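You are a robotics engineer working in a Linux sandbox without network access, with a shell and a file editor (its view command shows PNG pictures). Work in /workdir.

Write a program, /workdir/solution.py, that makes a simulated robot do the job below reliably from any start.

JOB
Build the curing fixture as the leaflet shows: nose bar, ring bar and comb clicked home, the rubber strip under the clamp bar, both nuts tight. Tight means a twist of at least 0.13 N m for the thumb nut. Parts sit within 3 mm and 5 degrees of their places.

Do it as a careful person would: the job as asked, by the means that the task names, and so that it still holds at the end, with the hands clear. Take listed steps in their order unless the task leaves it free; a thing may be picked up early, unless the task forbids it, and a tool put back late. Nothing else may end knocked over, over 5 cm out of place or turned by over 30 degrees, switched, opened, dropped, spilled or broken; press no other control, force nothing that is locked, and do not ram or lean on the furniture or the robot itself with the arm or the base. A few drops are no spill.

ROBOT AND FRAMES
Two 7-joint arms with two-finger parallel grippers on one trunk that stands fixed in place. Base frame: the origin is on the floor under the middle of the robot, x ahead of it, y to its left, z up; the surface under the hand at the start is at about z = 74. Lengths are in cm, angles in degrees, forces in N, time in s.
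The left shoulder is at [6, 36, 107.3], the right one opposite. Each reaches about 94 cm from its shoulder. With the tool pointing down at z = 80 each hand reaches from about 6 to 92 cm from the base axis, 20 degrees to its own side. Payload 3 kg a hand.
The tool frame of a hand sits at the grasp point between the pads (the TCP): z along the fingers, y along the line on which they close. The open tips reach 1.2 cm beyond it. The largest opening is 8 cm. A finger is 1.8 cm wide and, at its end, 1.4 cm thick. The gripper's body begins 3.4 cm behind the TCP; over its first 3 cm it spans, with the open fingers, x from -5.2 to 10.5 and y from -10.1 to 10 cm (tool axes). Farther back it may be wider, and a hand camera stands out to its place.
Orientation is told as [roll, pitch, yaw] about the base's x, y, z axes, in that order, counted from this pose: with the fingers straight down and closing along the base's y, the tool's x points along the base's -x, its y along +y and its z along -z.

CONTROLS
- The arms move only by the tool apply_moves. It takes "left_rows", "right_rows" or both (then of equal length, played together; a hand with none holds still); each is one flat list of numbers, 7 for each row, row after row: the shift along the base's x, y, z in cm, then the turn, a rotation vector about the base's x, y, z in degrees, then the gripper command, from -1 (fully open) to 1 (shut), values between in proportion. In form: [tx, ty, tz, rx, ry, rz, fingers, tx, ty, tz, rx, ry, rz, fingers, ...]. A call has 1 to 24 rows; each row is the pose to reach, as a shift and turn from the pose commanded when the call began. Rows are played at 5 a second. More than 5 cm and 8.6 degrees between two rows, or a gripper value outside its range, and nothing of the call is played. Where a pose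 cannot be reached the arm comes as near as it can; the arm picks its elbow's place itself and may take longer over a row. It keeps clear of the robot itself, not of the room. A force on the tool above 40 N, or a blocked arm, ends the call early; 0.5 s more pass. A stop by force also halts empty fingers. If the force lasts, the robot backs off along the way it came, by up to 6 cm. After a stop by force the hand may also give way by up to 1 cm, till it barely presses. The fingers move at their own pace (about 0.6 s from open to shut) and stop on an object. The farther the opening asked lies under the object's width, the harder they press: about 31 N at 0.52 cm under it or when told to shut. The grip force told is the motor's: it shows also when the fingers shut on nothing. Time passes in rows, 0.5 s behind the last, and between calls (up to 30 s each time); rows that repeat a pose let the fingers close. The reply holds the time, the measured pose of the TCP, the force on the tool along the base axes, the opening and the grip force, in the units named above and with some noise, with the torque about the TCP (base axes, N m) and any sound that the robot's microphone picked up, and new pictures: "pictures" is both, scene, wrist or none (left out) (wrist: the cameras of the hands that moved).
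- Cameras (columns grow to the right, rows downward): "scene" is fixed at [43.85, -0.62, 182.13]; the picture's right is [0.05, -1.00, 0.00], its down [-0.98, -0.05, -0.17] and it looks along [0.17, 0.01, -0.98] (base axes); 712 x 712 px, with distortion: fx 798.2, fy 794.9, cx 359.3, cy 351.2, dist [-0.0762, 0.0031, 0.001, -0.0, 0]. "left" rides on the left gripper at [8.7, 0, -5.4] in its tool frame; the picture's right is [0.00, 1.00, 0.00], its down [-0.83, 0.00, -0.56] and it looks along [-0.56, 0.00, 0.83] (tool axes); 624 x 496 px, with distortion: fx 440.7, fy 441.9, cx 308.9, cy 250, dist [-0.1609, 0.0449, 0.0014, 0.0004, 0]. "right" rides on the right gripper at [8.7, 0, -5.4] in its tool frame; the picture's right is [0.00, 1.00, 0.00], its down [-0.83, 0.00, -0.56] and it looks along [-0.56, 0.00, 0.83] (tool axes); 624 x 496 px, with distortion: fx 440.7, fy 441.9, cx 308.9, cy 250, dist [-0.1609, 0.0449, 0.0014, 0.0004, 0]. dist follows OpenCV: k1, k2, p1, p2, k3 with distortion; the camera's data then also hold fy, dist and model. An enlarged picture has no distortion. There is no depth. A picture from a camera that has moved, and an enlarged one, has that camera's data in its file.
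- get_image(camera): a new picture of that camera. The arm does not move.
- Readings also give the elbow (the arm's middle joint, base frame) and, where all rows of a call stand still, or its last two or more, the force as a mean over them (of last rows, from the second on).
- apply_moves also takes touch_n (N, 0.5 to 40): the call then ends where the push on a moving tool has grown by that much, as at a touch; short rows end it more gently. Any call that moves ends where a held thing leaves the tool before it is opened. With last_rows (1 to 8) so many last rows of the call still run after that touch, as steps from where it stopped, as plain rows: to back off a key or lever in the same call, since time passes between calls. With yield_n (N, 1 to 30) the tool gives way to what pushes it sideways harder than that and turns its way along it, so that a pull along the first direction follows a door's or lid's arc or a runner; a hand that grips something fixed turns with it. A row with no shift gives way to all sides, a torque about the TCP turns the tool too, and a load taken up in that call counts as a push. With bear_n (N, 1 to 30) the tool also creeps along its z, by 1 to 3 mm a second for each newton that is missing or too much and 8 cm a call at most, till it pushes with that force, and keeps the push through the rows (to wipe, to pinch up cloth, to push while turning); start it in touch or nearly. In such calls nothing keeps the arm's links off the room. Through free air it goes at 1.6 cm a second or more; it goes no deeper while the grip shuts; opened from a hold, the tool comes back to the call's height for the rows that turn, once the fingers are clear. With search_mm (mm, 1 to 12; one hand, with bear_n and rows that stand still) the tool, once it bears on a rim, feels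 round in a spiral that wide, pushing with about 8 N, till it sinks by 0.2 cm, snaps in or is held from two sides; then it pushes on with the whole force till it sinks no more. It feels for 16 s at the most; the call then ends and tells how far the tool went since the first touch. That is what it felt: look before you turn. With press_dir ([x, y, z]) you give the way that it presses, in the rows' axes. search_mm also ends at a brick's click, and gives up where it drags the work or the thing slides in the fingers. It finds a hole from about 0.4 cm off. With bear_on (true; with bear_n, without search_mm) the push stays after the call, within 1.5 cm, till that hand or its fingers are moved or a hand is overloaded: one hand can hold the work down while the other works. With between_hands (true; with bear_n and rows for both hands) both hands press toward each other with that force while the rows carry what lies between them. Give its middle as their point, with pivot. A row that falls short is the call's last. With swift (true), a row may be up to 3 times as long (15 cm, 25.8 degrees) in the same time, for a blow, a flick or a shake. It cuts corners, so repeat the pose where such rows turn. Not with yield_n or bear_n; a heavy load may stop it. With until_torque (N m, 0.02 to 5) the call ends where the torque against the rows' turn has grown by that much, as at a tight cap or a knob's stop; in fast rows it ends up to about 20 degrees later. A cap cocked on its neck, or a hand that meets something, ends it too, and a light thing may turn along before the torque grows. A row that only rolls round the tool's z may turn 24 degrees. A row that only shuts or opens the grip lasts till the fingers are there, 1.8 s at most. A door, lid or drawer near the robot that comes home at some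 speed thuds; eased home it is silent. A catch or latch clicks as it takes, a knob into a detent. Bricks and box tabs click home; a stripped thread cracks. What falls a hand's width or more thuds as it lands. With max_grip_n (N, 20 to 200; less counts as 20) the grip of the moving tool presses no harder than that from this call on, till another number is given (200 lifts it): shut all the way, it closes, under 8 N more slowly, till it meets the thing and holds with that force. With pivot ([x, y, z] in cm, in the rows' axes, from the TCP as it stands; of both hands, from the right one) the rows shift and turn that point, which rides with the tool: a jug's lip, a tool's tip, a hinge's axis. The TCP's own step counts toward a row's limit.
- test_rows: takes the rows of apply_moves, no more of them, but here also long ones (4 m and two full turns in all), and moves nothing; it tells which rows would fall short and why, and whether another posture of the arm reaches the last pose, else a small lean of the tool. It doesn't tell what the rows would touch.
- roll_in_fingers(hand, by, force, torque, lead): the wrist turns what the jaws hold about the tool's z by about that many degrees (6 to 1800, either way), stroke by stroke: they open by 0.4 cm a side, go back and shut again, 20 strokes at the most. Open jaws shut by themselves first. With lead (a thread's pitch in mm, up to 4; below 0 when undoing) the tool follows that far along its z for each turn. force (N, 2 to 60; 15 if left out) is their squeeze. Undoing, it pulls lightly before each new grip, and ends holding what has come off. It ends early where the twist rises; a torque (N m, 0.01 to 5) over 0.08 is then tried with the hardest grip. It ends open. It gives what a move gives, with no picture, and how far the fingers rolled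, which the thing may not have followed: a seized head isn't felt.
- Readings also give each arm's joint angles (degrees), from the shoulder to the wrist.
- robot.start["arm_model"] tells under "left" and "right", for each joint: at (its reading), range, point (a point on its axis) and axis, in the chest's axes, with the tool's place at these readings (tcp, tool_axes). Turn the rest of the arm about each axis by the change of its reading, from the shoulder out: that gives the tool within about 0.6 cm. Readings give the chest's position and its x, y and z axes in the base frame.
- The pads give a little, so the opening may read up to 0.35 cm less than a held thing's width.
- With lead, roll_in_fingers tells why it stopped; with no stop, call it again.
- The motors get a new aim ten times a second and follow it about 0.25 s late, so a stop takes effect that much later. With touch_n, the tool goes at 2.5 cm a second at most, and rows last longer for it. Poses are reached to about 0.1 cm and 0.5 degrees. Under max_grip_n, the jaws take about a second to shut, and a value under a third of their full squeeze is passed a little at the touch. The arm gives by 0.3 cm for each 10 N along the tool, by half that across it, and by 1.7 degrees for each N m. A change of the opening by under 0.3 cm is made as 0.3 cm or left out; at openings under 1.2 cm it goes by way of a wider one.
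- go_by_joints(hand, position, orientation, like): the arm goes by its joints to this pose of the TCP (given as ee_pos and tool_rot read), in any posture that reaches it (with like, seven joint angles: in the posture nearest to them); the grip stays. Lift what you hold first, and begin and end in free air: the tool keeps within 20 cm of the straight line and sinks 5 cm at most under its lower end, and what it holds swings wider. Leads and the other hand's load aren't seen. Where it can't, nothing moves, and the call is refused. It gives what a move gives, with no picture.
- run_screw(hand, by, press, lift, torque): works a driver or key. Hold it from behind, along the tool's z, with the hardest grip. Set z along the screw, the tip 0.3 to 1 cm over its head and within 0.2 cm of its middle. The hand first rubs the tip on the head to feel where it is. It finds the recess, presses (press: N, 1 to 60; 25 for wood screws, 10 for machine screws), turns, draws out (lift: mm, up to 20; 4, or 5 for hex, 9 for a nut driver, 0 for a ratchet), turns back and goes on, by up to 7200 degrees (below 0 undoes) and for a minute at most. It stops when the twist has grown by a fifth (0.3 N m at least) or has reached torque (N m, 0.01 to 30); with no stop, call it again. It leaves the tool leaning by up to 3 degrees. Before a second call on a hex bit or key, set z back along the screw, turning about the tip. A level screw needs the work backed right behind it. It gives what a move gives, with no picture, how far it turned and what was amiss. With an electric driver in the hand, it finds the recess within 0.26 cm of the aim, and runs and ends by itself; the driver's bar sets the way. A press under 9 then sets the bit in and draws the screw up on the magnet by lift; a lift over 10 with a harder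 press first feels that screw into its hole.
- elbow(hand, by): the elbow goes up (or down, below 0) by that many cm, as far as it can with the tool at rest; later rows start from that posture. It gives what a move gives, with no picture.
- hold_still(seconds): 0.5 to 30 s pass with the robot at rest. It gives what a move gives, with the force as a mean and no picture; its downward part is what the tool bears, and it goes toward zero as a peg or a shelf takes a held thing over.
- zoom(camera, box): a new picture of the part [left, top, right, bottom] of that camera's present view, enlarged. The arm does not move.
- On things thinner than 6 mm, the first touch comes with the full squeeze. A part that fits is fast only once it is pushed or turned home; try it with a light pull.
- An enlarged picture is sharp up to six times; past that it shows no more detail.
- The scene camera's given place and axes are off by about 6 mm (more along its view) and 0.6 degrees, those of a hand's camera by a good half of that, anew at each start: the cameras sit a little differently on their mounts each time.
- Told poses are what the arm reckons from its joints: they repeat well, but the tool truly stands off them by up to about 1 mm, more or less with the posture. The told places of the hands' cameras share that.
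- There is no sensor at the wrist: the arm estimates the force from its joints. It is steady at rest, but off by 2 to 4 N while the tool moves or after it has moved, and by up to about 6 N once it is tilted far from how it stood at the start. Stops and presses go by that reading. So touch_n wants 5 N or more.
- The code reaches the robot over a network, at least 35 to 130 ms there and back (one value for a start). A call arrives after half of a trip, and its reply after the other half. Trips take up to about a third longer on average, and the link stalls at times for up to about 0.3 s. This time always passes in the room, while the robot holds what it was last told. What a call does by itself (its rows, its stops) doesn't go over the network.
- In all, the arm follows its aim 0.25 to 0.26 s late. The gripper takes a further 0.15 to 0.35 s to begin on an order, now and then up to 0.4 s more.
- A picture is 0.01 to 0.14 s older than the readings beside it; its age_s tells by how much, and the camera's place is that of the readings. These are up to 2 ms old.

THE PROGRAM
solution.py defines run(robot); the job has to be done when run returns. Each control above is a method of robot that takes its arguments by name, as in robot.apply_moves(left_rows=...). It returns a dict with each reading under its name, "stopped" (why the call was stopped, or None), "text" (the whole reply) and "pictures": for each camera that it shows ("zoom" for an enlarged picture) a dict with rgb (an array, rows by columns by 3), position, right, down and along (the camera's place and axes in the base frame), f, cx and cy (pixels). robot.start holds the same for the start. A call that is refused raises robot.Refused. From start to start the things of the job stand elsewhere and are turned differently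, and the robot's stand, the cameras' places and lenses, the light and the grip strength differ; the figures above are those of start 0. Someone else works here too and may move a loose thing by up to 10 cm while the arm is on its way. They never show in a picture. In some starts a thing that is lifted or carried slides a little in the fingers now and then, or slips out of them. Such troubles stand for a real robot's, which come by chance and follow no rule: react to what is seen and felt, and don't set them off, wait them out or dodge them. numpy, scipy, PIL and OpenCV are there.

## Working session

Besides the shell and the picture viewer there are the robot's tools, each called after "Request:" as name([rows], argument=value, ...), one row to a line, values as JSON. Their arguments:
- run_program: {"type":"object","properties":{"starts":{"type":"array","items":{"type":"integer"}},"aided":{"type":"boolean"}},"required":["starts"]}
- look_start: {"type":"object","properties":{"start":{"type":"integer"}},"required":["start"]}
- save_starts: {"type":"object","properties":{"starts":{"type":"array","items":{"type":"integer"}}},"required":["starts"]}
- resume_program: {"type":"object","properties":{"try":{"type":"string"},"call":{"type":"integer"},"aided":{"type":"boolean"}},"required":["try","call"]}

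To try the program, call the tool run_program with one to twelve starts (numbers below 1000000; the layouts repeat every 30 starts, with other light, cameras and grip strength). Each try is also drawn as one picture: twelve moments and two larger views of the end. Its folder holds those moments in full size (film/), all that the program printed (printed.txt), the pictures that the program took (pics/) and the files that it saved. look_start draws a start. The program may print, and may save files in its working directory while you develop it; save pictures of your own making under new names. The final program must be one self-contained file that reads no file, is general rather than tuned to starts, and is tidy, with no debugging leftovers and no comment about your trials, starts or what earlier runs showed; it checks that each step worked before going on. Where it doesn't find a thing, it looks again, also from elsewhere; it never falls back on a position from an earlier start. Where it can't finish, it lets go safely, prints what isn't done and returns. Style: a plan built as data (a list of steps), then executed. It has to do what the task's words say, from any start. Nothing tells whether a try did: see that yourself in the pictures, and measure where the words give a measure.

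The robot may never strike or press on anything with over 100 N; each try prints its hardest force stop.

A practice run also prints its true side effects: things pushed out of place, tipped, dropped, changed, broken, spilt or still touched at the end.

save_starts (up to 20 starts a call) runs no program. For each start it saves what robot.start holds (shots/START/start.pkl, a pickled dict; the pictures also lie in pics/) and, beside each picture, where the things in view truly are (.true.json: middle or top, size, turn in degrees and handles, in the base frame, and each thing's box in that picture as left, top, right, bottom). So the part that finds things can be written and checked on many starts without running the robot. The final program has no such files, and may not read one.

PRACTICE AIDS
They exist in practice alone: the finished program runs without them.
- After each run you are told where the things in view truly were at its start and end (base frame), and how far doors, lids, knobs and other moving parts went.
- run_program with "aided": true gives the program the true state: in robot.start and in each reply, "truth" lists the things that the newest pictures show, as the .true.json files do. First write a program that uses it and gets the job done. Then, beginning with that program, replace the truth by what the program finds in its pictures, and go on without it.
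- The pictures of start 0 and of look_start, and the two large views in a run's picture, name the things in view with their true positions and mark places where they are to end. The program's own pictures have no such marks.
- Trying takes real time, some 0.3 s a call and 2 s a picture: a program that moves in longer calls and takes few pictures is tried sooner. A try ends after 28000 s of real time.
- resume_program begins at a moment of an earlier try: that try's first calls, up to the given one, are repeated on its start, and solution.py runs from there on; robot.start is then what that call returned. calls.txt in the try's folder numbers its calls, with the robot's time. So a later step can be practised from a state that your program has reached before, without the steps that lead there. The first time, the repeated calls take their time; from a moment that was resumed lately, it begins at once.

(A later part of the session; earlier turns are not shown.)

```bash
cd /workdir; cat src/c_vision.py src/d_bench.py
```

```text
# ---------------------------------------------------------------- pictures and edge fitting


class View:
    """A picture with its camera; `mount` corrects the told place of the camera."""

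    def __init__(self, picture, mount, fingers=()):
        self.fingers = list(fingers)    # solids that stand in the view
        self.rgb = np.asarray(picture["rgb"])
        self.told = shift(*picture["position"])
        axes = np.array([picture["right"], picture["down"], picture["along"]], float).T
        self.told[:3, :3] = Rotation.from_matrix(axes).as_matrix()
        self.pose = self.told @ mount
        self.focal = np.array([picture["f"], picture.get("fy", picture["f"])], float)
        self.centre = np.array([picture["cx"], picture["cy"]], float)
        self.dist = np.array(picture.get("dist", np.zeros(5)), float)
        self.size = np.array(self.rgb.shape[1::-1])
        self._smooth = {}

    def pixels(self, local):
        """Pixels of points given in the camera's frame."""
        depth = np.maximum(local[..., 2], 1e-3)
        x, y = local[..., 0] / depth, local[..., 1] / depth
        if self.dist.any():
            k1, k2, p1, p2, k3 = self.dist
            r2 = np.minimum(x * x + y * y, 1.5)
            gain = 1 + r2 * (k1 + r2 * (k2 + r2 * k3))
            x, y = (x * gain + 2 * p1 * x * y + p2 * (r2 + 2 * x * x),
                    y * gain + p1 * (r2 + 2 * y * y) + 2 * p2 * x * y)
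        return np.stack([x, y], -1) * self.focal + self.centre

    def project(self, points):
        return self.pixels(carry(inverse(self.pose), points))

    def inside(self, pixels, margin=0):
        return np.all((pixels >= margin) & (pixels <= self.size - 1 - margin), axis=-1)

    def smooth(self, blur):
        """Log brightness and two colour ratios: a shadow changes little but the first."""
        blur = round(max(blur, 0.8) * 4) / 4
        if blur not in self._smooth:
            r, g, b = np.moveaxis(np.log(cv2.GaussianBlur(self.rgb.astype(np.float32), (0, 0), blur) + 30), -1, 0)
            self._smooth[blur] = np.dstack([(r + g + b) / 3, 2.5 * (r - g), 1.2 * (b - (r + g) / 2)])
        return self._smooth[blur]

    def colours(self):
        """Log of red over green, of blue over green and of brightness."""
        r, g, b = np.moveaxis(np.log(cv2.GaussianBlur(self.rgb.astype(np.float32), (0, 0), 1.2) + 12), -1, 0)
        return np.dstack([r - g, b - g, (r + g + b) / 3])

    def depths(self, solids):
        """For each pixel of an enlarged picture, the depth at which it meets the first of the solids."""
        pixels = np.indices(self.size).T.reshape(-1, 2)
        ways = np.c_[(pixels - self.centre) / self.focal, np.ones(len(pixels))] @ self.pose[:3, :3].T
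        return np.minimum(first_hits(self.pose[:3, 3], ways, solids), 1000).reshape(self.size[::-1]).astype(np.float32)


def sample(image, pixels):
    flat = pixels.reshape(-1, 2).astype(np.float32)
    count = len(flat)
    flat = np.vstack([flat, np.zeros((-count % 1024, 2), np.float32)]).reshape(-1, 1024, 2)
    values = cv2.remap(image, flat, None, cv2.INTER_LINEAR, borderMode=cv2.BORDER_REPLICATE)
    return values.reshape(-1, *image.shape[2:])[:count].reshape(*pixels.shape[:-1], *image.shape[2:])


def first_hits(starts, ways, solids):
    """After how many lengths each way from its start meets the first of the solids, each (pose, half size)."""
    starts, ways = np.atleast_2d(starts, ways)
    hits = np.full(max(len(starts), len(ways)) if len(ways) else 0, np.inf)
    for pose, half in solids:
        start, way = carry(inverse(pose), starts).T, pose[:3, :3].T @ ways.T
        way[np.abs(way) < 1e-9] = 1e-9
        a, b = (-half[:, None] - start) / way, (half[:, None] - start) / way
        near, far = np.minimum(a, b).max(0), np.maximum(a, b).min(0)
        hits = np.where((near < far) & (far > 0), np.minimum(hits, near), hits)
    return hits


def hidden(eye, points, solids):
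    return first_hits(eye, points - eye, solids) < 1


def visible_edges(view, shape, pose, blockers=()):
    """Edge points that the view should show, with their tangents, in the shape's frame."""
    eye = carry(inverse(pose), view.pose[:3, 3])
    points = shape.points + shape.radii[:, None] * unit(np.cross(shape.tangents, eye - shape.points))
    keep = view.inside(view.project(carry(pose, points)), 4) & (carry(inverse(view.pose) @ pose, points)[:, 2] > 1)
    keep &= np.abs(np.sum(unit(points - eye) * shape.tangents, 1)) < 0.96
    keep &= ~hidden(eye, points, shape.placed_solids(np.eye(4), -0.03))
    keep &= ~hidden(view.pose[:3, 3], carry(pose, points), view.fingers + list(blockers))
    return points[keep], shape.tangents[keep]


def edge_normals(view, local, local_tangents):
    pixels = view.pixels(local)
    along = unit(view.pixels(local + 0.01 * local_tangents) - pixels)
    return pixels, np.stack([-along[..., 1], along[..., 0]], -1)


@dataclass
class Matches:
    """Edge points of a shape and the picture's edges that were found beside them."""
    view: View
    points: np.ndarray
    normals: np.ndarray
    targets: np.ndarray
    found: np.ndarray
    scale: np.ndarray       # pixels a cm

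    def misses(self, pose, camera=None):
        """How far, in cm, each point lies from its edge."""
        local = carry(inverse(self.view.pose if camera is None else camera) @ pose, self.points)
        return (np.sum(self.view.pixels(local) * self.normals, 1) - self.targets) / self.scale


def match_edges(view, shape, pose, reach, blockers=()):
    """Looks across each visible edge point, up to `reach` cm, for the picture's edge."""
    points, tangents = visible_edges(view, shape, pose, blockers)
    if not len(points):
        return None
    to_camera = inverse(view.pose) @ pose
    local = carry(to_camera, points)
    pixels, normals = edge_normals(view, local, tangents @ to_camera[:3, :3].T)
    scale = view.focal[0] / local[:, 2]
    blur = max(1.0, 0.015 * np.median(scale))
    span = np.maximum(reach * scale, 2.0)
    steps = np.arange(-np.ceil(span.max()) - 2, np.ceil(span.max()) + 3)
    along = normals[:, ::-1] * [1, -1]
    lines = pixels[:, None] + steps[:, None] * normals[:, None]
    profile = sum(sample(view.smooth(blur), lines + k * blur * along[:, None]) for k in (-2, -1, 0, 1, 2)) / 5
    slope = np.linalg.norm(profile[:, 2:] - profile[:, :-2], axis=2) * blur
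    left, mid, right = slope[:, :-2], slope[:, 1:-1], slope[:, 2:]
    offset = steps[2:-2] + 0.5 * (left - right) / np.minimum(left - 2 * mid + right, -1e-9)
    peak = (mid >= left) & (mid > right) & (mid > 0.045) & (np.abs(steps[2:-2]) <= span[:, None])
    worth = np.where(peak, np.sqrt(mid) * np.exp(-np.minimum((offset / span[:, None]) ** 2, 9)), 0)
    best = worth.argmax(1)
    rows = np.arange(len(points))
    found = worth[rows, best] > 0
    targets = np.sum(pixels * normals, 1) + np.where(found, offset[rows, best], 0)
    return Matches(view, points, normals, targets, found, scale)


def adjust(match, misses, spread, start=None, reaches=(0.25, 0.15, 0.08, 0.05)):
    """Robust least squares over parameters whose prior spread is given (0 keeps one fixed).

    match(x, reach) gives a list of Matches; misses(x, matches) their misses in cm.
    """
    spread = np.asarray(spread, float)
    free = np.flatnonzero(spread)
    x = np.zeros(len(spread)) if start is None else np.array(start, float)
    for reach in reaches:
        matches = match(x, reach)
        found = np.concatenate([m.found for m in matches] + [np.zeros(0, bool)])
        if found.sum() < 8:
            break
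        for _ in range(4):
            miss = misses(x, matches)
            slopes = np.stack([(misses(x + 1e-3 * np.eye(len(x))[i], matches) - miss) / 1e-3 for i in free], 1)
            weight = found / (1 + (miss / (0.3 * reach)) ** 2) ** 2 / 0.04 ** 2
            normal = slopes.T @ (slopes * weight[:, None]) + np.diag(spread[free] ** -2.0)
            x[free] -= np.linalg.solve(normal, slopes.T @ (weight * miss) + x[free] / spread[free] ** 2)
    return x


def fit_pose(views, shape, pose, spread, blockers=(), reaches=(0.25, 0.15, 0.08, 0.05)):
    """Moves the shape, about its own axes, onto the edges in the views."""
    def match(x, reach):
        return [m for v in views if (m := match_edges(v, shape, pose @ nudge(x), reach, blockers))]

    def misses(x, matches):
        moved = pose @ nudge(x)
        return np.concatenate([m.misses(moved) for m in matches])

    return pose @ nudge(adjust(match, misses, spread, reaches=reaches))


def support(views, shape, pose, blockers=(), within=0.045):
    """The share of the visible edge points that lie on an edge of the pictures."""
    hits = [m.found & (np.abs(m.misses(pose)) < np.maximum(within, 1.4 / m.scale))
            for v in views if (m := match_edges(v, shape, pose, within, blockers))]
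    hits = np.concatenate(hits + [np.zeros(0, bool)])
    return hits.sum() / max(len(hits), 20)


def contrasts(view, shape, pose, nudges, grain, blockers=()):
    """For each nudged pose, how much contrast its edges meet within about `grain` cm."""
    points, tangents = visible_edges(view, shape, pose, blockers)
    if len(points) < 8:
        return np.zeros(len(nudges))
    every = max(1, len(points) // 160)
    points, tangents = points[::every], tangents[::every]
    to_camera = inverse(view.pose) @ pose
    blur = max(1.0, 0.6 * grain * view.focal[0] / np.median(carry(to_camera, points)[:, 2]))
    image = view.smooth(blur)
    scores = []
    for batch in np.array_split(nudges, 1 + len(nudges) // 1000):
        axes = to_camera[:3, :3] @ Rotation.from_rotvec(batch[:, 3:], degrees=True).as_matrix()
        local = points @ axes.transpose(0, 2, 1) + carry(to_camera, batch[:, :3])[:, None]
        pixels, normals = edge_normals(view, local, tangents @ axes.transpose(0, 2, 1))
        step = np.linalg.norm(sample(image, pixels + blur * normals) - sample(image, pixels - blur * normals), axis=2)
        scores.append(np.mean(step / (step + 0.2) * view.inside(pixels), 1))
    return np.concatenate(scores)


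def search_pose(views, shape, pose, nudges, grain, blockers=()):
    """Of the nudged poses, the one whose edges meet the most contrast."""
    scores = sum(contrasts(view, shape, pose, nudges, grain, blockers) for view in views)
    return pose @ nudge(nudges[scores.argmax()]) if scores.any() else pose


def grid(x=(0, 1), y=(0, 1), z=(0, 1), roll=(0, 1), pitch=(0, 1), yaw=(0, 1)):
    """All nudges within each (range, step)."""
    axes = [np.arange(-round(span / step), round(span / step) + 1) * step for span, step in (x, y, z, roll, pitch, yaw)]
    return np.array(list(itertools.product(*axes)), float)


# ---------------------------------------------------------------- the bench, as a map

CELL = 0.2
MAP_CORNER = np.array([22.0, -66.0])
MAP_SIZE = (420, 660)
GROUND = np.dstack([MAP_CORNER + CELL * np.moveaxis(np.indices(MAP_SIZE), 0, -1), np.full(MAP_SIZE, BENCH + 0.4)])
LEAFLET_SLOPE, LEAFLET_HEIGHT = 2.75, 28.0  # it is a tent that leans away from the robot
CLUTTER_HEIGHT = 6.5                        # taken for all other things that are no part of the job
HANDICAPS = {(COMB, 180): 0.15, (NUT, 0): 0.1, (NUT, 90): 0.1}  # postures whose few edges fit much else


def cells(points):
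    """Row and column of the map under each point."""
    index = np.rint((np.asarray(points)[..., :2] - MAP_CORNER) / CELL).astype(int)
    return tuple(np.moveaxis(np.clip(index, 0, np.subtract(MAP_SIZE, 1)), -1, 0))


def distance_to(mask):
    return CELL * cv2.distanceTransform((~mask).astype(np.uint8), cv2.DIST_L2, cv2.DIST_MASK_PRECISE)


def grown(mask, radius):
    return distance_to(mask) <= radius + CELL / 4


def thicker_than(mask, width):
    return grown(~grown(~mask, width / 2), width / 2)


def widened(heights, margin):
    size = 2 * round(margin / CELL) + 1
    return cv2.dilate(heights.astype(np.float32), cv2.getStructuringElement(cv2.MORPH_ELLIPSE, (size, size)))


def footprint(pose, half):
    mask = np.zeros(MAP_SIZE, np.uint8)
    outline = cv2.convexHull(np.int32(np.c_[cells(corners(pose, half))[::-1]]))
    return cv2.fillConvexPoly(mask, outline, 1).astype(bool)


def stacked(heights, things, margin=0.45):
    """The heights with these things on them, each with a margin round it."""
    heights = heights.copy()
    for thing in things:
        for _, pose, half in thing.pieces():
            mask = footprint(pose, half + [margin, margin, 0])
            heights[mask] = np.maximum(heights[mask], corners(pose, half)[:, 2].max())
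    return heights


def patches(mask):
    labels, count = ndimage.label(mask)
    return (labels == k for k in range(1, count + 1))


def shows_stripes(view, size, pose):
    """Whether the brightness ripples along the middle of a bar's upper face."""
    along = np.arange(-2.0, 2.0, 0.02)
    points = carry(pose, np.c_[along, 0 * along, 0 * along + size[2] / 2])
    brightness = sample(view.smooth(1), view.project(points))[:, 0]
    return np.median(np.abs(brightness - ndimage.uniform_filter1d(brightness, 25))) > 0.02


def fit_plate(view, plate, span):
    """The plate's pose in a view whose camera may be a centimetre off its told place."""
    shape, pose = plate.shape, plate.pose
    pose = search_pose([view], shape, pose, grid(x=(span, 0.3), y=(span, 0.3), z=(1.2, 0.6), yaw=(6, 3)), 0.3)
    pose = search_pose([view], shape, pose, grid(x=(0.6, 0.12), y=(0.6, 0.12), z=(0.75, 0.25), yaw=(2, 1)), 0.12)
    return fit_pose([view], shape, pose, [1, 1, 1, 0.5, 0.5, 3])


def fit_resting(view, thing, span, blockers=()):
    """Where a thing that rests on the bench lies, within `span` of its pose, and how well the view bears that out."""
    shape, swing = thing.shape, 0 if thing.round else 8 if thing.on_rim else 2

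    def starts():
        nudges = grid(x=(span, 0.15), y=(span, 0.15), yaw=(3 * swing, swing or 1))
        rough = search_pose([view], shape, thing.pose, nudges, 0.12, blockers)
        yield rough
        if thing.kind is PLATE:
            yield fit_plate(view, thing, span)
        elif thing.kind is not NUT:     # teeth and stripes let a fit catch beside the true place
            yield from (rough @ shift(along) for along in (0.25, -0.25, 0.5, -0.5))

    score, pose = -1.0, None
    for start in starts():
        fit = fit_pose([view], shape, start, [1, 1, 0.3, 0.2, 0.2, 1.5 * swing], blockers)
        score, pose = max((score, pose), (support([view], shape, fit, blockers), fit), key=lambda pair: pair[0])
        if score > (0.75 if thing.kind is PLATE else 0.92):
            break
    score -= HANDICAPS.get((thing.kind, thing.roll), 0)
    if thing.kind is COMB and shows_stripes(view, thing.size, pose) != (thing.roll == 0):
        score -= 0.3
    sight = (pose - view.pose)[:3, 3]
    rested = shift(*sight * (thing.resting_height - pose[2, 3]) / sight[2]) @ pose
    return level(rested, thing.resting_height), score


def fit_mount(views, seen, plate):
    """The plate's pose and the camera's correction that make all views agree; `seen` is the plate in each."""
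    shape = plate.shape

    def placed(x):
        return plate.pose @ shift(x[0], x[1]) @ turn(z=x[2])

    def disagreement(x):
        return np.concatenate([offset(placed(x), view.told @ nudge(x[3:]) @ pose) * [1, 1, 0.5, 0.1, 0.1, 0.3]
                               for view, pose in zip(views, seen)] + [0.03 * x[3:]])

    def match(x, reach):
        for view in views:
            view.pose = view.told @ nudge(x[3:])
        return [m for view in views if (m := match_edges(view, shape, placed(x), reach))]

    def misses(x, matches):
        return np.concatenate([m.misses(placed(x), m.view.told @ nudge(x[3:])) for m in matches])

    rough = least_squares(disagreement, np.zeros(9))
    if np.abs(rough.fun).max() > 0.4:
        raise Trouble("the views of the plate do not agree")
    x = adjust(match, misses, [5, 5, 5, 0.6, 0.6, 0.6, 0.4, 0.4, 0.4], rough.x, (0.15, 0.08, 0.05))
    return placed(x), nudge(x[3:])


def guesses(view, points, tint, kinds, mounted):
    """The things whose size and tint, counted from grey, would make this patch of the map."""
    middle, sides, angle = cv2.minAreaRect(points.astype(np.float32))
    angle += 90 * (sides[1] > sides[0])
    eye = view.pose[:3, 3]
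    for thing in (thing for kind in kinds for thing in postures(kind, turn(z=angle))):
        scale = (eye[2] - thing.resting_height) / (eye[2] - GROUND[0, 0, 2])
        excess = np.sort(sides) * scale - np.sort(thing.size[:2])
        own = np.subtract(thing.kind.colour, GREY)[:2]
        strength = np.clip(tint @ own / max(own @ own, 1e-6), 0.1, 1.6)
        off_colour = 0 if thing.kind is PLATE else np.linalg.norm(tint - strength * own)
        if excess.min() > -0.8 and excess.max() < 1.0 + 0.6 * thing.size[2] and off_colour < 0.22:
            pose = shift(*eye[:2] + (middle - eye[:2]) * scale) @ thing.pose
            yield replace(thing, pose=pose, score=-off_colour / 2, mounted=mounted if thing.kind is PLATE else [])


def identify(view, candidates):
    """The candidate that an enlarged view bears out best, if any is."""
    for thing in candidates:
        thing.pose, score = fit_resting(view, thing, 1.2 if thing.kind is PLATE else 0.75)
        thing.score += score
    return max((thing for thing in candidates if thing.score > 0.5), key=lambda thing: thing.score, default=None)


def colour_votes(view, kind, known, points, ground):
    """For each point, from -1 to 1: whether the view shows the kind's colour there; 0 where known things are in the way.

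    `ground` is points of the bare bench, whose colour the others are counted from.
    """
    colours, pixels = view.colours(), view.project(ground)
    colours -= np.median(sample(colours, pixels[view.inside(pixels)]), 0)
    distances = {colour: np.linalg.norm((colours - colour) * (1, 1, 0.2), axis=2)
                 for colour in {(0, 0, 0), *(each.colour for each in KINDS)}}
    own = distances.pop(kind.colour)
    votes = np.clip((np.min(list(distances.values()), 0) - own) / 0.06, -1, 1).astype(np.float32)
    pieces = [piece for thing in known for piece in thing.pieces()]
    depths = view.depths([(pose, half) for _, pose, half in pieces] + [(pose, half + 0.4) for pose, half in view.fingers])
    alike = view.depths([(pose, half + 0.1) for colour, pose, half in pieces if colour == kind.colour])
    votes[(votes > 0) & (alike < depths)] = 0
    local = carry(inverse(view.pose), points)
    pixels = view.pixels(local)
    return sample(votes, pixels) * (view.inside(pixels) & (local[..., 2] < sample(depths, pixels) + 0.1))


def fit_votes(kind, votes, corner, heights):
    """The pose in which a part, lying on what is under it, best fills the cubes that were voted for, and how well."""
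    half = np.divide(kind.size, 2) - 0.05
    points = box_points(-half, half, 0.4 if kind is NUT else 0.6)
    if kind is NUT:
        points[:, :2] *= half[0] / np.maximum(np.linalg.norm(points[:, :2], axis=1, keepdims=True), half[0])

    def scores(trials):
        axes = Rotation.from_euler("xyz", trials[:, 3:], degrees=True).as_matrix()
        placed = points @ axes.transpose(0, 2, 1) + trials[:, None, :3]
        index = np.clip(np.rint((placed - corner) / CELL).astype(int), 0, np.subtract(votes.shape, 1))
        hover = np.min(placed[..., 2] - heights[cells(placed)], 1)
        return votes[tuple(np.moveaxis(index, -1, 0))].mean(1) - 0.25 * np.maximum(0, hover - 0.1)

    random = np.random.default_rng(0)
    seeds = np.argsort(ndimage.uniform_filter(votes, 4), axis=None)[-3000:]
    middles = corner + CELL * np.c_[np.unravel_index(random.choice(seeds, 15000), votes.shape)]
    tilt = 0 if kind is NUT else 1
    trials = np.c_[middles, random.uniform(-90, 90, 15000), random.normal(0, 15 * tilt, 15000), random.uniform(0, 180, 15000)]
    for spread in np.geomspace(1, 0.08, 14):
        best = trials[np.argsort(scores(trials))[-60:]]
        steps = random.normal(0, spread * np.array([0.5, 0.5, 0.3, 25, 5 * tilt, 6 if tilt else 25]), (3000, 6))
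        trials = np.vstack([best, np.repeat(best, 50, 0) + steps])
    x, y, z, roll, pitch, yaw = best[-1]
    return shift(x, y, z) @ turn(z=yaw) @ turn(y=pitch) @ turn(x=roll), scores(best[-1:])[0]


def fit_fallen(views, kind, rough, blockers):
    """The pose near a rough one, rolled any way, whose edges the views bear out best, and how well they do."""
    if kind is NUT:
        turns = [turn(z=yaw) @ turn(x=tilt) for tilt in range(0, 181, 30) for yaw in range(0, 360, 30 if tilt % 180 else 360)]
        nudges = grid(x=(0.9, 0.3), y=(0.9, 0.3), z=(0.9, 0.3))
    else:
        turns = [turn(x=roll) for roll in np.arange(0, 360 if kind is COMB else 180, 22.5)]
        nudges = grid(x=(0.4, 0.2), y=(0.6, 0.15), z=(0.6, 0.15))
    starts = [search_pose(views, kind.shape, rough @ each, nudges, 0.15, blockers) for each in turns]
    fits = [fit_pose(views, kind.shape, start, [0.3, 0.3, 0.3, 12, *[12 if kind is NUT else 3] * 2], blockers) for start in starts]
    return max(((fit, support(views, kind.shape, fit, blockers)) for fit in fits), key=lambda pair: pair[1])


class Bench:
    """Where the top was seen bare, and which things of the job lie on it."""

    def __init__(self):
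        self.seen = np.zeros(MAP_SIZE, bool)
        self.bare = np.zeros(MAP_SIZE, bool)
        self.own_tint = {}      # of the top, by camera
        self.plate = None
        self.mounted = []       # the seats that have their parts
        self.parts = []         # the loose ones

    def study(self, view, camera, enlarge):
        """Takes in a wide view; enlarge(points) gives a closer picture of what is not known yet."""
        pixels = view.project(GROUND)
        seen = view.inside(pixels, 3)
        seen[seen] = ~hidden(view.pose[:3, 3], GROUND[seen], [(pose, half + 0.8) for pose, half in view.fingers])
        tint = sample(view.colours(), pixels)[..., :2]
        if camera not in self.own_tint:
            self.own_tint[camera] = np.median(tint[seen & (np.abs(GROUND[..., 0] - 54) < 18)], 0)
        tint -= self.own_tint[camera]
        covered = ndimage.binary_fill_holes(seen & (np.linalg.norm(tint, axis=2) > 0.09))
        self.seen |= seen
        self.bare |= seen & ~covered
        gone = seen & ~grown(covered, 0.8)
        self.parts = [part for part in self.parts if not gone[cells(part.pose[:3, 3])]]

        large = thicker_than(covered, 4.4)
        small = thicker_than(covered & ~grown(large, 0.2), 0.6)
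        rim = grown(~seen, 0.4)
        for mask, kinds in ((large, KINDS[:1]), (small, KINDS[1:])):
            for patch in patches(mask):
                if patch.sum() < 30 or (patch & rim).any() or (mask is small and self.plate_hides(view, GROUND[patch])):
                    continue
                colour = np.median(tint[patch], 0) - GREY[:2]
                candidates = list(guesses(view, GROUND[patch][:, :2], colour, kinds, self.mounted))
                if candidates and not any(map(self.knows, candidates)):
                    thing = identify(enlarge(corners(candidates[0].pose, candidates[0].size / 2 + 2)), candidates)
                    if thing:
                        self.note(thing)

    def plate_hides(self, view, points):
        """Whether what the view shows at these points is a piece of the plate or of what is built onto it."""
        pieces = self.plate.pieces() if self.plate and self.plate.sure else []
        return hidden(view.pose[:3, 3], points, [(pose, half + 0.3) for _, pose, half in pieces]).mean() > 0.5

    def trace(self, views, kind, x, y):
        """Takes in enlarged views from several sides, to find a part that lies on or against other things."""
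        corner = np.array([x - 13, y - 13, BENCH - 2 * CELL])
        cubes = corner + CELL * np.moveaxis(np.indices((131, 131, 45)), 0, -1)
        known = [thing for thing in self.things() if thing.sure]
        ground = cubes[:, :, 2][self.bare[cells(cubes[:, :, 2])]]
        foreign = thicker_than(~self.bare, 4.0)
        votes = np.zeros(cubes.shape[:3])
        for view in views:
            eye, vote = view.pose[:3, 3], colour_votes(view, kind, known, cubes, ground)
            behind = eye + (cubes - eye) * (eye[2] - BENCH) / (eye[2] - cubes[..., 2:])
            votes += np.where(grown(foreign, 1.0)[cells(behind)], np.minimum(vote, 0), vote) / len(views)
        votes[foreign[cells(cubes[:, :, 2])]] = -1
        votes[[0, -1]] = votes[:, [0, -1]] = votes[..., [0, 1, -1]] = -1
        rough, share = fit_votes(kind, votes, corner, stacked(np.full(MAP_SIZE, BENCH), known, 0))
        exact, score = fit_fallen(views, kind, rough, [(pose, half) for thing in known for _, pose, half in thing.pieces()])
        if share > 0.05 and score > 0.65:
            self.note(fallen(kind, exact, score))
        elif share > 0.2:
            self.note(fallen(kind, rough, share))

    def knows(self, thing):
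        return any(known.kind is thing.kind and known.sure and apart(known.pose, thing.pose) < 1.2
                   and (thing.kind is NUT or abs(wrap(heading(known.pose) - heading(thing.pose), 180)) < 8)
                   for known in self.things())

    def note(self, thing):
        if thing.kind is PLATE:
            self.plate = thing
        else:
            self.parts = [part for part in self.parts if apart(part.pose, thing.pose) > 1.5] + [thing]
            for surplus in sorted(self.of_kind(thing.kind), key=lambda part: part.sure)[:-thing.kind.count]:
                self.parts.remove(surplus)
        if thing.sure and not thing.fallen:
            self.bare |= footprint(thing.pose, thing.size / 2 + (2.5 if thing.kind is PLATE else 1.2))

    def remove(self, thing):
        if thing is self.plate:
            self.plate = None
        else:
            self.parts.remove(thing)

    def things(self):
        return self.parts + ([self.plate] if self.plate else [])

    def others(self, thing):
        return [each for each in self.things() if each is not thing]

    def of_kind(self, kind):
        return [thing for thing in self.things() if thing.kind is kind]

    def surroundings(self):
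        """How high all that is no part of the job stands over each cell, with a margin round it."""
        past_edge = np.maximum.accumulate(self.bare, axis=0) | (GROUND[..., 0] > 48)
        other = thicker_than(self.seen & ~self.bare, 1.0) & past_edge & (GROUND[..., 0] > 40)
        large = thicker_than(other, 7.5) & (GROUND[..., 0] > 68)
        large = ndimage.binary_propagation(large, mask=other & grown(large, 6.0))
        depth = CELL * np.cumsum(np.maximum.accumulate(large, axis=0), axis=0)
        height = np.where(depth > 0, np.minimum(LEAFLET_SLOPE * depth, LEAFLET_HEIGHT), CLUTTER_HEIGHT * other)
        return BENCH + widened(height, 1.4)

    def heights(self):
        return stacked(self.surroundings(), self.things())

    def unsafe(self):
        """The cells that are not known to be bench top."""
        return thicker_than(~self.bare, 1.0)

    def room(self, things):
        """How far each cell lies from these things and all else but bare bench, and how far from what is tall."""
        heights = stacked(self.surroundings(), things)
        return distance_to(self.unsafe() | (heights > BENCH + 0.1)), distance_to(heights > BENCH + CLUTTER_HEIGHT + 0.5)
```

```bash
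cd /workdir; cat src/e_arms.py src/f_place.py
```

```text
# ---------------------------------------------------------------- the arms

HANDS = ("left", "right")
SIDE = {"left": 1, "right": -1}
TIPS = 1.2              # the finger tips reach this far beyond the TCP
HALF_FINGER = 0.9       # half a finger's width
UPPER_ARM, FOREARM = 32.7, 39.3
CAMERA = shift(8.7, 0, -5.4) @ turn(y=-34.25) @ turn(z=90)
HAND_POINTS = np.vstack([box_points((-2.5, -10.2, -10.8), (2.5, 10.2, -3.4), 1.0),
                         box_points((-5.2, -3.0, -8.0), (-2.5, 3.0, -4.4), 1.0),
                         box_points((2.5, -2.8, -8.2), (11.0, 2.8, -4.8), 1.0),
                         box_points((-6.0, -6.0, -33.0), (6.0, 6.0, -11.0), 3.0)])


def other(hand):
    return "left" if hand == "right" else "right"


def shoulder(hand):
    return np.array([6.0, 36.0 * SIDE[hand], 107.3])


def bearing(hand, point):
    """Direction from the shoulder to the point, seen from above."""
    x, y = (np.asarray(point)[:2] - shoulder(hand)[:2])
    return np.degrees(np.arctan2(y, x))


def easy_yaw(hand, point):
    """The tool's yaw there with the last joint in the middle of its range."""
    return bearing(hand, point) - 45 * SIDE[hand]


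def swivel(hand, tool):
    """How far the last joint stands from the middle of its range."""
    _, _, z, w = Rotation.from_matrix((tool @ DOWN)[:3, :3]).as_quat()
    return wrap(np.degrees(2 * np.arctan2(z, w)) - easy_yaw(hand, tool[:3, 3]))


def wrist(hand, tool):
    """The way from the shoulder to the wrist."""
    way = carry(tool, (0, 0, -20.7)) - shoulder(hand)
    return way - 8.8 * unit(way - (way @ tool[:3, 2]) * tool[:3, 2])


def stretch(hand, tool):
    return np.linalg.norm(wrist(hand, tool))


def wrist_bend(hand, tool):
    """By how much the tool points more steeply down than the forearm, with the elbow up."""
    way, span = wrist(hand, tool), stretch(hand, tool)
    cosine = np.clip((FOREARM ** 2 + span ** 2 - UPPER_ARM ** 2) / (2 * FOREARM * span), -1, 1)
    forearm = 78 + np.degrees(np.arcsin(way[2] / span) - np.arccos(cosine))
    return forearm - np.degrees(np.arctan2(unit(way[:2]) @ tool[:2, 2], -tool[2, 2]))


def comfortable(hand, tool):
    return stretch(hand, tool) < 70.3 and abs(swivel(hand, tool)) < 140 and wrist_bend(hand, tool) > -8


def leaning(lean):
    """The tool leaning toward its camera's side by this angle, with the tips' lowest edge at height 0."""
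    return shift(z=HALF_FINGER * abs(np.sin(np.radians(lean)))) @ turn(y=-lean) @ DOWN @ shift(z=-TIPS)


def viewpoint(point, yaw, pitch, distance):
    """The tool's pose with its camera aimed at the point."""
    camera = turn(z=yaw) @ turn(y=pitch) @ DOWN @ CAMERA
    camera[:3, 3] = np.array(point) - distance * camera[:3, 2]
    return camera @ inverse(CAMERA)


def between(a, b, step, angle):
    """Poses from a (left out) to b, no farther apart than `step` cm and `angle` degrees."""
    distance, swing = difference(a, b)
    count = max(1, int(np.ceil(max(distance / step, swing / angle))))
    vector = rotation_vector(inverse(a) @ b)
    return [shift(*(b - a)[:3, 3] * k / count) @ a @ turn(*vector * k / count) for k in range(1, count + 1)]


def sweep(hand, a, b):
    """Poses from a to b that turn the way round that the wrist can go."""
    yaws = [easy_yaw(hand, pose[:3, 3]) + swivel(hand, pose) for pose in (a, b)]
    tilts = [turn(z=-yaw) @ shift(*-pose[:3, 3]) @ pose for yaw, pose in zip(yaws, (a, b))]
    tilt = rotation_vector(inverse(tilts[0]) @ tilts[1])
    count = int(max(difference(a, b)[0] / 3.2, np.hypot(yaws[1] - yaws[0], np.linalg.norm(tilt)) / 6.5)) + 1
    return [shift(*(a + t * (b - a))[:3, 3]) @ turn(z=yaws[0] + t * (yaws[1] - yaws[0])) @ tilts[0] @ turn(*t * tilt)
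            for t in np.linspace(0, 1, count + 1)]


def finger_solids(tool, opening):
    solids = []
    for s in (-1, 1):
        solids.append((tool @ shift(0, s * (opening / 2 + 0.68), 0.25), np.array([0.95, 0.7, 0.95])))
        solids.append((tool @ shift(0, s * (opening / 2 + 1.4), -2.0), np.array([1.15, 1.15, 1.4])))
    return solids


def outline(opening, load=None):
    """Points all over a hand and its load, in the tool's frame."""
    solids = finger_solids(np.eye(4), opening) + ([(load.pose, load.size / 2)] if load else [])
    return np.vstack([HAND_POINTS] + [carry(pose, box_points(-half, half, 0.45)) for pose, half in solids])


def headroom(heights, points, tool):
    """How far the tool could sink before one of its points meets something."""
    placed = carry(tool, points)
    return np.min(placed[:, 2] - heights[cells(placed)])


class Arms:
    """The robot's controls, in terms of poses."""

    def __init__(self, robot):
        self.robot = robot
        self.reading = robot.start
        self.aim = {hand: self.pose(hand) for hand in HANDS}
        self.asked = dict.fromkeys(HANDS, 8.0)          # opening of the fingers
        self.mount = dict.fromkeys(HANDS, np.eye(4))    # correction of the told camera place
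        self.load = dict.fromkeys(HANDS)                # a Thing, with its pose in the tool's frame
        self.dropped = []                               # Things, with the poses that they were last held at
        self.latched = 0                                # clicks heard, less catches heard to let go

    def pose(self, hand):
        pose = shift(*self.reading[f"{hand}_ee_pos"])
        pose[:3, :3] = Rotation.from_euler("xyz", self.reading[f"{hand}_tool_rot"], degrees=True).as_matrix()
        return pose @ DOWN

    def opening(self, hand):
        return self.reading[f"{hand}_width"]

    def push(self, hand):
        """The upward force on the tool."""
        return self.reading[f"{hand}_force"][2]

    def torque(self, hand):
        """The torque on the tool about the vertical."""
        return self.reading[f"{hand}_wrist_torque"][2]

    def call(self, control, **arguments):
        reply = getattr(self.robot, control)(**arguments)
        if "left_ee_pos" in reply:
            self.reading = reply
        heard = str(reply.get("heard"))
        self.latched = max(0, self.latched + heard.count("snap") - heard.count("pop"))
        return reply

    def rows(self, hand, poses):
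        start = self.aim[hand]
        fingers = np.clip(1 - self.asked[hand] / 4, -1, 1)
        return {f"{hand}_rows": [float(v) for pose in poses
                                 for v in (*(pose - start)[:3, 3], *rotation_vector(pose @ inverse(start)), fingers)]}

    def reaches(self, hand, poses):
        picks = np.unique(np.linspace(0, len(poses) - 1, 24).round().astype(int))
        return "fall short" not in self.call("test_rows", **self.rows(hand, [poses[k] for k in picks]))["text"]

    def play(self, hand, poses, **options):
        """One call; afterwards the aim is where the arm was sent, or where it stopped."""
        reply = self.call("apply_moves", **self.rows(hand, poses), **options)
        distance, angle = difference(poses[-1], self.pose(hand))
        astray = reply["stopped"] or "bear_n" in options or distance > 0.25 or angle > 1.0
        self.aim[hand] = self.pose(hand) if astray else poses[-1]
        if self.load[hand] and self.opening(hand) < 0.4:
            self.dropped.append(self.unload(hand))
            raise Trouble(f"the {self.dropped[-1].kind.name} slipped out of the {hand} hand")
        if reply["stopped"] and not options:
            raise Trouble(f"the {hand} arm was stopped: {reply['stopped']}")
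        return reply

    def move(self, hand, *targets, step=3.5, **options):
        """Straight from target to target; tells whether one of the options ended it early."""
        poses = [self.aim[hand]]
        for target in targets:
            poses += between(poses[-1], target, step, 7.0)
        return any(self.play(hand, poses[k:k + 24], **options)["stopped"] for k in range(1, len(poses), 24))

    def rise(self, hand, height):
        self.move(hand, shift(z=height) @ self.aim[hand], step=2.0)

    def settle(self, hand, target):
        """Goes to the target and takes out what the arm's friction leaves over."""
        self.move(hand, target, step=1.0)
        for _ in range(2):
            distance, angle = difference(self.pose(hand), target)
            if distance < 0.05 and angle < 0.35:
                return
            self.aim[hand] = self.pose(hand)
            self.move(hand, target)
        if difference(self.pose(hand), target)[0] > 0.3:
            raise Trouble(f"the {hand} hand does not get to its place")

    def descend(self, hand, target):
        """Goes down to a target where nothing should be in the way."""
        if self.move(hand, target, step=0.5, touch_n=9):
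            raise Trouble(f"the {hand} hand met something on its way down")

    def bear_down(self, hand, top, force):
        """Presses with the tool from this pose on, harder by degrees, up to this force or till something snaps in."""
        latched = self.latched
        self.move(hand, shift(z=1.2) @ top, step=0.7)
        self.move(hand, shift(z=-0.015 * force) @ top, step=0.3)
        for _ in range(14):
            if self.latched > latched or self.push(hand) > force:
                break
            self.rise(hand, -0.12)

    def set_fingers(self, hand, opening):
        self.asked[hand] = opening
        self.play(hand, [self.aim[hand]] * 3)

    def grip(self, hand, width, under=0.4):
        self.set_fingers(hand, 0)
        if not max(0.5, width - under) < self.opening(hand) < width + under / 2:
            raise Trouble(f"the {hand} hand shut to {self.opening(hand)} cm on a part of {width:.1f} cm")

    def unload(self, hand):
        """What was held, with its pose in the base frame."""
        thing, self.load[hand] = self.load[hand], None
        thing.pose = self.pose(hand) @ thing.pose
        return thing

    def release(self, hand, play):
        thing = self.unload(hand)
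        self.set_fingers(hand, self.opening(hand) + play)
        return thing

    def spin(self, hand, **arguments):
        """Rolls what lies between the fingers, then lifts the hand and turns the wrist back the way it came."""
        before = self.reading[f"{hand}_joint angles"][6]
        reply = self.call("roll_in_fingers", hand=hand, **arguments)
        self.aim[hand], self.asked[hand] = self.pose(hand), self.opening(hand)
        self.rise(hand, 3)
        wound = SIDE[hand] * (self.reading[f"{hand}_joint angles"][6] - before)
        self.move(hand, *(self.aim[hand] @ turn(z=wound * share) for share in (0.5, 1)))
        return reply

    def lift_elbow(self, hand):
        """Brings an elbow that has drifted to the side back up over the arm."""
        for _ in range(2):
            tool = self.pose(hand)
            across = turn(z=bearing(hand, carry(tool, (0, 0, -20.7))))[:3, 1]
            if tool[2, 2] < -0.7 and abs(across @ (self.reading[f"{hand}_elbow"] - shoulder(hand))) > 6:
                self.call("elbow", hand=hand, by=20)

    def unwind(self, hand):
        """Takes out the twist that the first and third joint can build up against each other."""
        if abs(self.reading[f"{hand}_joint angles"][0]) > 30:
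            self.call("go_by_joints", hand=hand, position=self.reading[f"{hand}_ee_pos"],
                      orientation=self.reading[f"{hand}_tool_rot"], like=[0, 0, 0, 125, 0, 55, 0])
            self.aim[hand] = self.pose(hand)

    def free_hand(self, point):
        """The hand to look at a point with: the nearer one, unless it is full and the other will do."""
        hand = "left" if point[1] > 0 else "right"
        return other(hand) if self.load[hand] and abs(point[1]) < 16 and point[0] < 66 else hand

    def load_solids(self, hand):
        load = self.load[hand]
        return [(self.pose(hand) @ load.pose, load.size / 2 + 0.08)] if load else []

    def look(self, hand, points=None, past_load=False):
        """A picture from the hand's camera, enlarged round the points if there are any."""
        if points is None:
            picture = self.call("get_image", camera=hand)["pictures"][hand]
        else:
            whole = View(self.robot.start["pictures"][hand], self.mount[hand])
            whole.pose = self.pose(hand) @ CAMERA @ self.mount[hand]
            pixels = np.clip(whole.project(points), 0, whole.size)
            middle = (pixels.min(0) + pixels.max(0)) / 2
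            half = np.maximum(np.ptp(pixels, axis=0) / 2, 55)
            box = np.clip([middle - half, middle + half], 0, whole.size).ravel()
            picture = self.call("zoom", camera=hand, box=[int(v) for v in box])["pictures"]["zoom"]
        hiding = finger_solids(self.pose(hand), self.opening(hand)) + (self.load_solids(hand) if past_load else [])
        return View(picture, self.mount[hand], hiding)


# ---------------------------------------------------------------- getting about and looking

PARKED = {hand: shift(58, 37 * SIDE[hand], 104) @ DOWN for hand in HANDS}
LOOKOUTS = ((50, 22), (78, 30), (78, 8), (50, 0), (50, -24), (78, -34), (78, -10))
MORE_LOOKOUTS = ((64, -14), (66, -36), (52, -36), (48, -12), (48, 12), (52, 38), (66, 38), (64, 14))
CLEARANCE = 1.6         # of a travelling hand over what it passes
GOOD_FIT = 0.5          # share of a shape's edges that a picture has to show


class Workplace:
    """Moves the hands over the bench and keeps track of what lies on it."""

    def __init__(self, robot):
        self.arms = Arms(robot)
        self.bench = Bench()

    def route(self, hand, goal):
        """Poses from over the hand to over the goal that clear all things; round the leaflet if need be."""
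        arms = self.arms
        heights = widened(self.bench.heights(), 1.8)
        points = outline(max(arms.asked[hand], arms.opening(hand)), arms.load[hand])
        ends = [arms.aim[hand], goal]
        drawn_back = [shift(x=min(0, 54 - pose[0, 3])) @ pose for pose in ends]
        routes = []
        for detour, stops in ((0, ends), (3, [ends[0], *drawn_back, ends[1]])):
            poses = [pose for a, b in zip(stops, stops[1:]) for pose in sweep(hand, a, b)]
            floor = max(pose[2, 3] - headroom(heights, points, pose) for pose in poses) + CLEARANCE
            cost = max(floor, min(pose[2, 3] for pose in ends)) + detour
            routes.append((cost, [at_height(pose, max(pose[2, 3], floor)) for pose in poses]))
        return min(routes, key=lambda route: route[0])[1]

    def travel(self, hand, goal, alone=True):
        arms = self.arms
        if alone:
            self.park(other(hand))
        poses = self.route(hand, goal)
        for stage in (poses[:1], poses, [goal]):
            if len(stage) > 1 or difference(arms.aim[hand], stage[0])[0] > 0.05:
                arms.move(hand, *stage)
        arms.lift_elbow(hand)
        distance, angle = difference(arms.pose(hand), goal)
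        if distance > 1.0 or angle > 4:
            raise Trouble(f"the {hand} hand does not get where it was sent")

    def park(self, hand):
        if difference(self.arms.aim[hand], PARKED[hand])[0] > 1.5:
            self.travel(hand, PARKED[hand], alone=False)
            self.arms.unwind(hand)

    def look_over(self, x, y):
        """Studies the bench round this point from high up."""
        x, y = np.clip(x, 48, 80), np.clip(y, -36, 38)
        arms, hand = self.arms, self.arms.free_hand((x, y))
        if not arms.load[hand]:
            arms.asked[hand] = 8.0
        self.travel(hand, viewpoint((x, y, BENCH), 0, np.interp(x, (50, 78), (20, 5)), 44))
        self.bench.study(arms.look(hand, past_load=True), hand, lambda points: arms.look(hand, points, past_load=True))

    def trace(self, kind, x, y):
        """Looks at the things round this point from three sides, for a part that lies on or against others."""
        arms, plate, point = self.arms, self.plate(), np.array([x, y, BENCH + 2])
        heights, points = widened(self.bench.heights(), 1.8), outline(8.0)
        posts = {hand: [tool for swing in range(-120, 121, 20)
                        if comfortable(hand, tool := viewpoint(point, easy_yaw(hand, point) + swing, 0, 27))
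                        and headroom(heights, points, tool) > CLEARANCE] for hand in HANDS}
        hand = max(HANDS, key=lambda hand: len(posts[hand]) + SIDE[hand] * y / 10)
        if len(posts[hand]) < 3:
            return
        views, arms.asked[hand] = [], 8.0
        for k in (0, len(posts[hand]) // 2, -1):
            self.travel(hand, posts[hand][k])
            views.append(arms.look(hand, corners(shift(*point), np.array([11, 11, 2]))))
        plate.pose = fit_pose(views, plate.shape, plate.pose, [0.2, 0.2, 0, 0, 0, 1], reaches=(0.25, 0.15, 0.08))
        self.bench.trace(views, kind, x, y)

    def survey(self):
        for place in LOOKOUTS:
            self.look_over(*place)
        for kind in KINDS:
            self.locate(kind)

    def searches(self, kind):
        """The ways to look for a thing, each (action, arguments): first where it was last, then all over."""
        last = [thing.pose[:2, 3] for thing in self.bench.of_kind(kind) if not thing.sure]
        yield from ((self.look_over, place) for place in last)
        if last and kind is not PLATE:
            yield from ((self.trace, (kind, *place)) for place in last + [self.plate().pose[:2, 3]])
        yield from ((self.look_over, place) for place in MORE_LOOKOUTS + LOOKOUTS)
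        if kind is not PLATE:
            yield from ((self.trace, (kind, *thing.pose[:2, 3])) for thing in self.bench.things()[::-1])

    def locate(self, kind):
        """All loose things of this kind, fallen ones first."""
        bench, searches = self.bench, self.searches(kind)
        count = kind.count - sum(seat.kind is kind for seat in bench.mounted)
        while len(found := [thing for thing in bench.of_kind(kind) if thing.sure]) < count:
            action, arguments = next(searches, (None, ()))
            if not action:
                raise Trouble(f"the {kind.name} is nowhere to be seen")
            action(*arguments)
        bench.parts = [part for part in bench.parts if part.sure or part.kind is not kind]
        return sorted(found, key=lambda thing: not thing.fallen)

    def plate(self):
        return self.locate(PLATE)[0]

    def sight(self, view, thing, span, blockers=()):
        """Corrects the pose of a thing on the bench from a close view."""
        pose, thing.score = fit_resting(view, thing, span, blockers)
        thing.sure = thing.score > GOOD_FIT
        if not thing.sure:
            raise Trouble(f"the {thing.kind.name} is not where it was")
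        thing.pose = pose

    def sight_plate(self, hand, view):
        """The plate's exact pose in a close view."""
        plate, blockers = self.bench.plate, self.arms.load_solids(hand)
        self.sight(view, plate, 0.75, blockers)
        for seat in plate.mounted:
            blockers += seat.kind.shape.placed_solids(plate.pose @ seat.pose(seat.foot), 0.04)
        exact = fit_pose([view], PLATE.shape, plate.pose, [1, 1, 0.05, 0.1, 0.1, 3], blockers, (0.12, 0.08, 0.05))
        plate.pose = level(exact, plate.resting_height)
        return exact

    def calibrate(self, hand):
        """Finds how the hand's camera truly sits, from views of the plate from all round."""
        arms, plate = self.arms, self.plate()
        views, seen = [], []
        for swing, pitch, aside in ((85, 0, 0), (0, 20, 7), (0, 20, -7), (-85, 0, 0)):
            middle = plate.pose[:3, 3]
            posts = [viewpoint(middle, easy_yaw(hand, middle) + swing * share, pitch, 23) @ shift(y=aside)
                     for share in (1, 0.75, 0.5, 0.25)]
            self.travel(hand, next((post for post in posts if comfortable(hand, post)), posts[-1]))
            view = arms.look(hand, corners(plate.pose, plate.size / 2 + 1.5))
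            pose = fit_plate(view, plate, 2.1)
            plate.sure = support([view], plate.shape, pose) > GOOD_FIT
            if not plate.sure:
                raise Trouble("the plate is not where it was")
            views.append(view)
            seen.append(inverse(view.told) @ pose)
        plate.pose, arms.mount[hand] = fit_mount(views, seen, plate)
```

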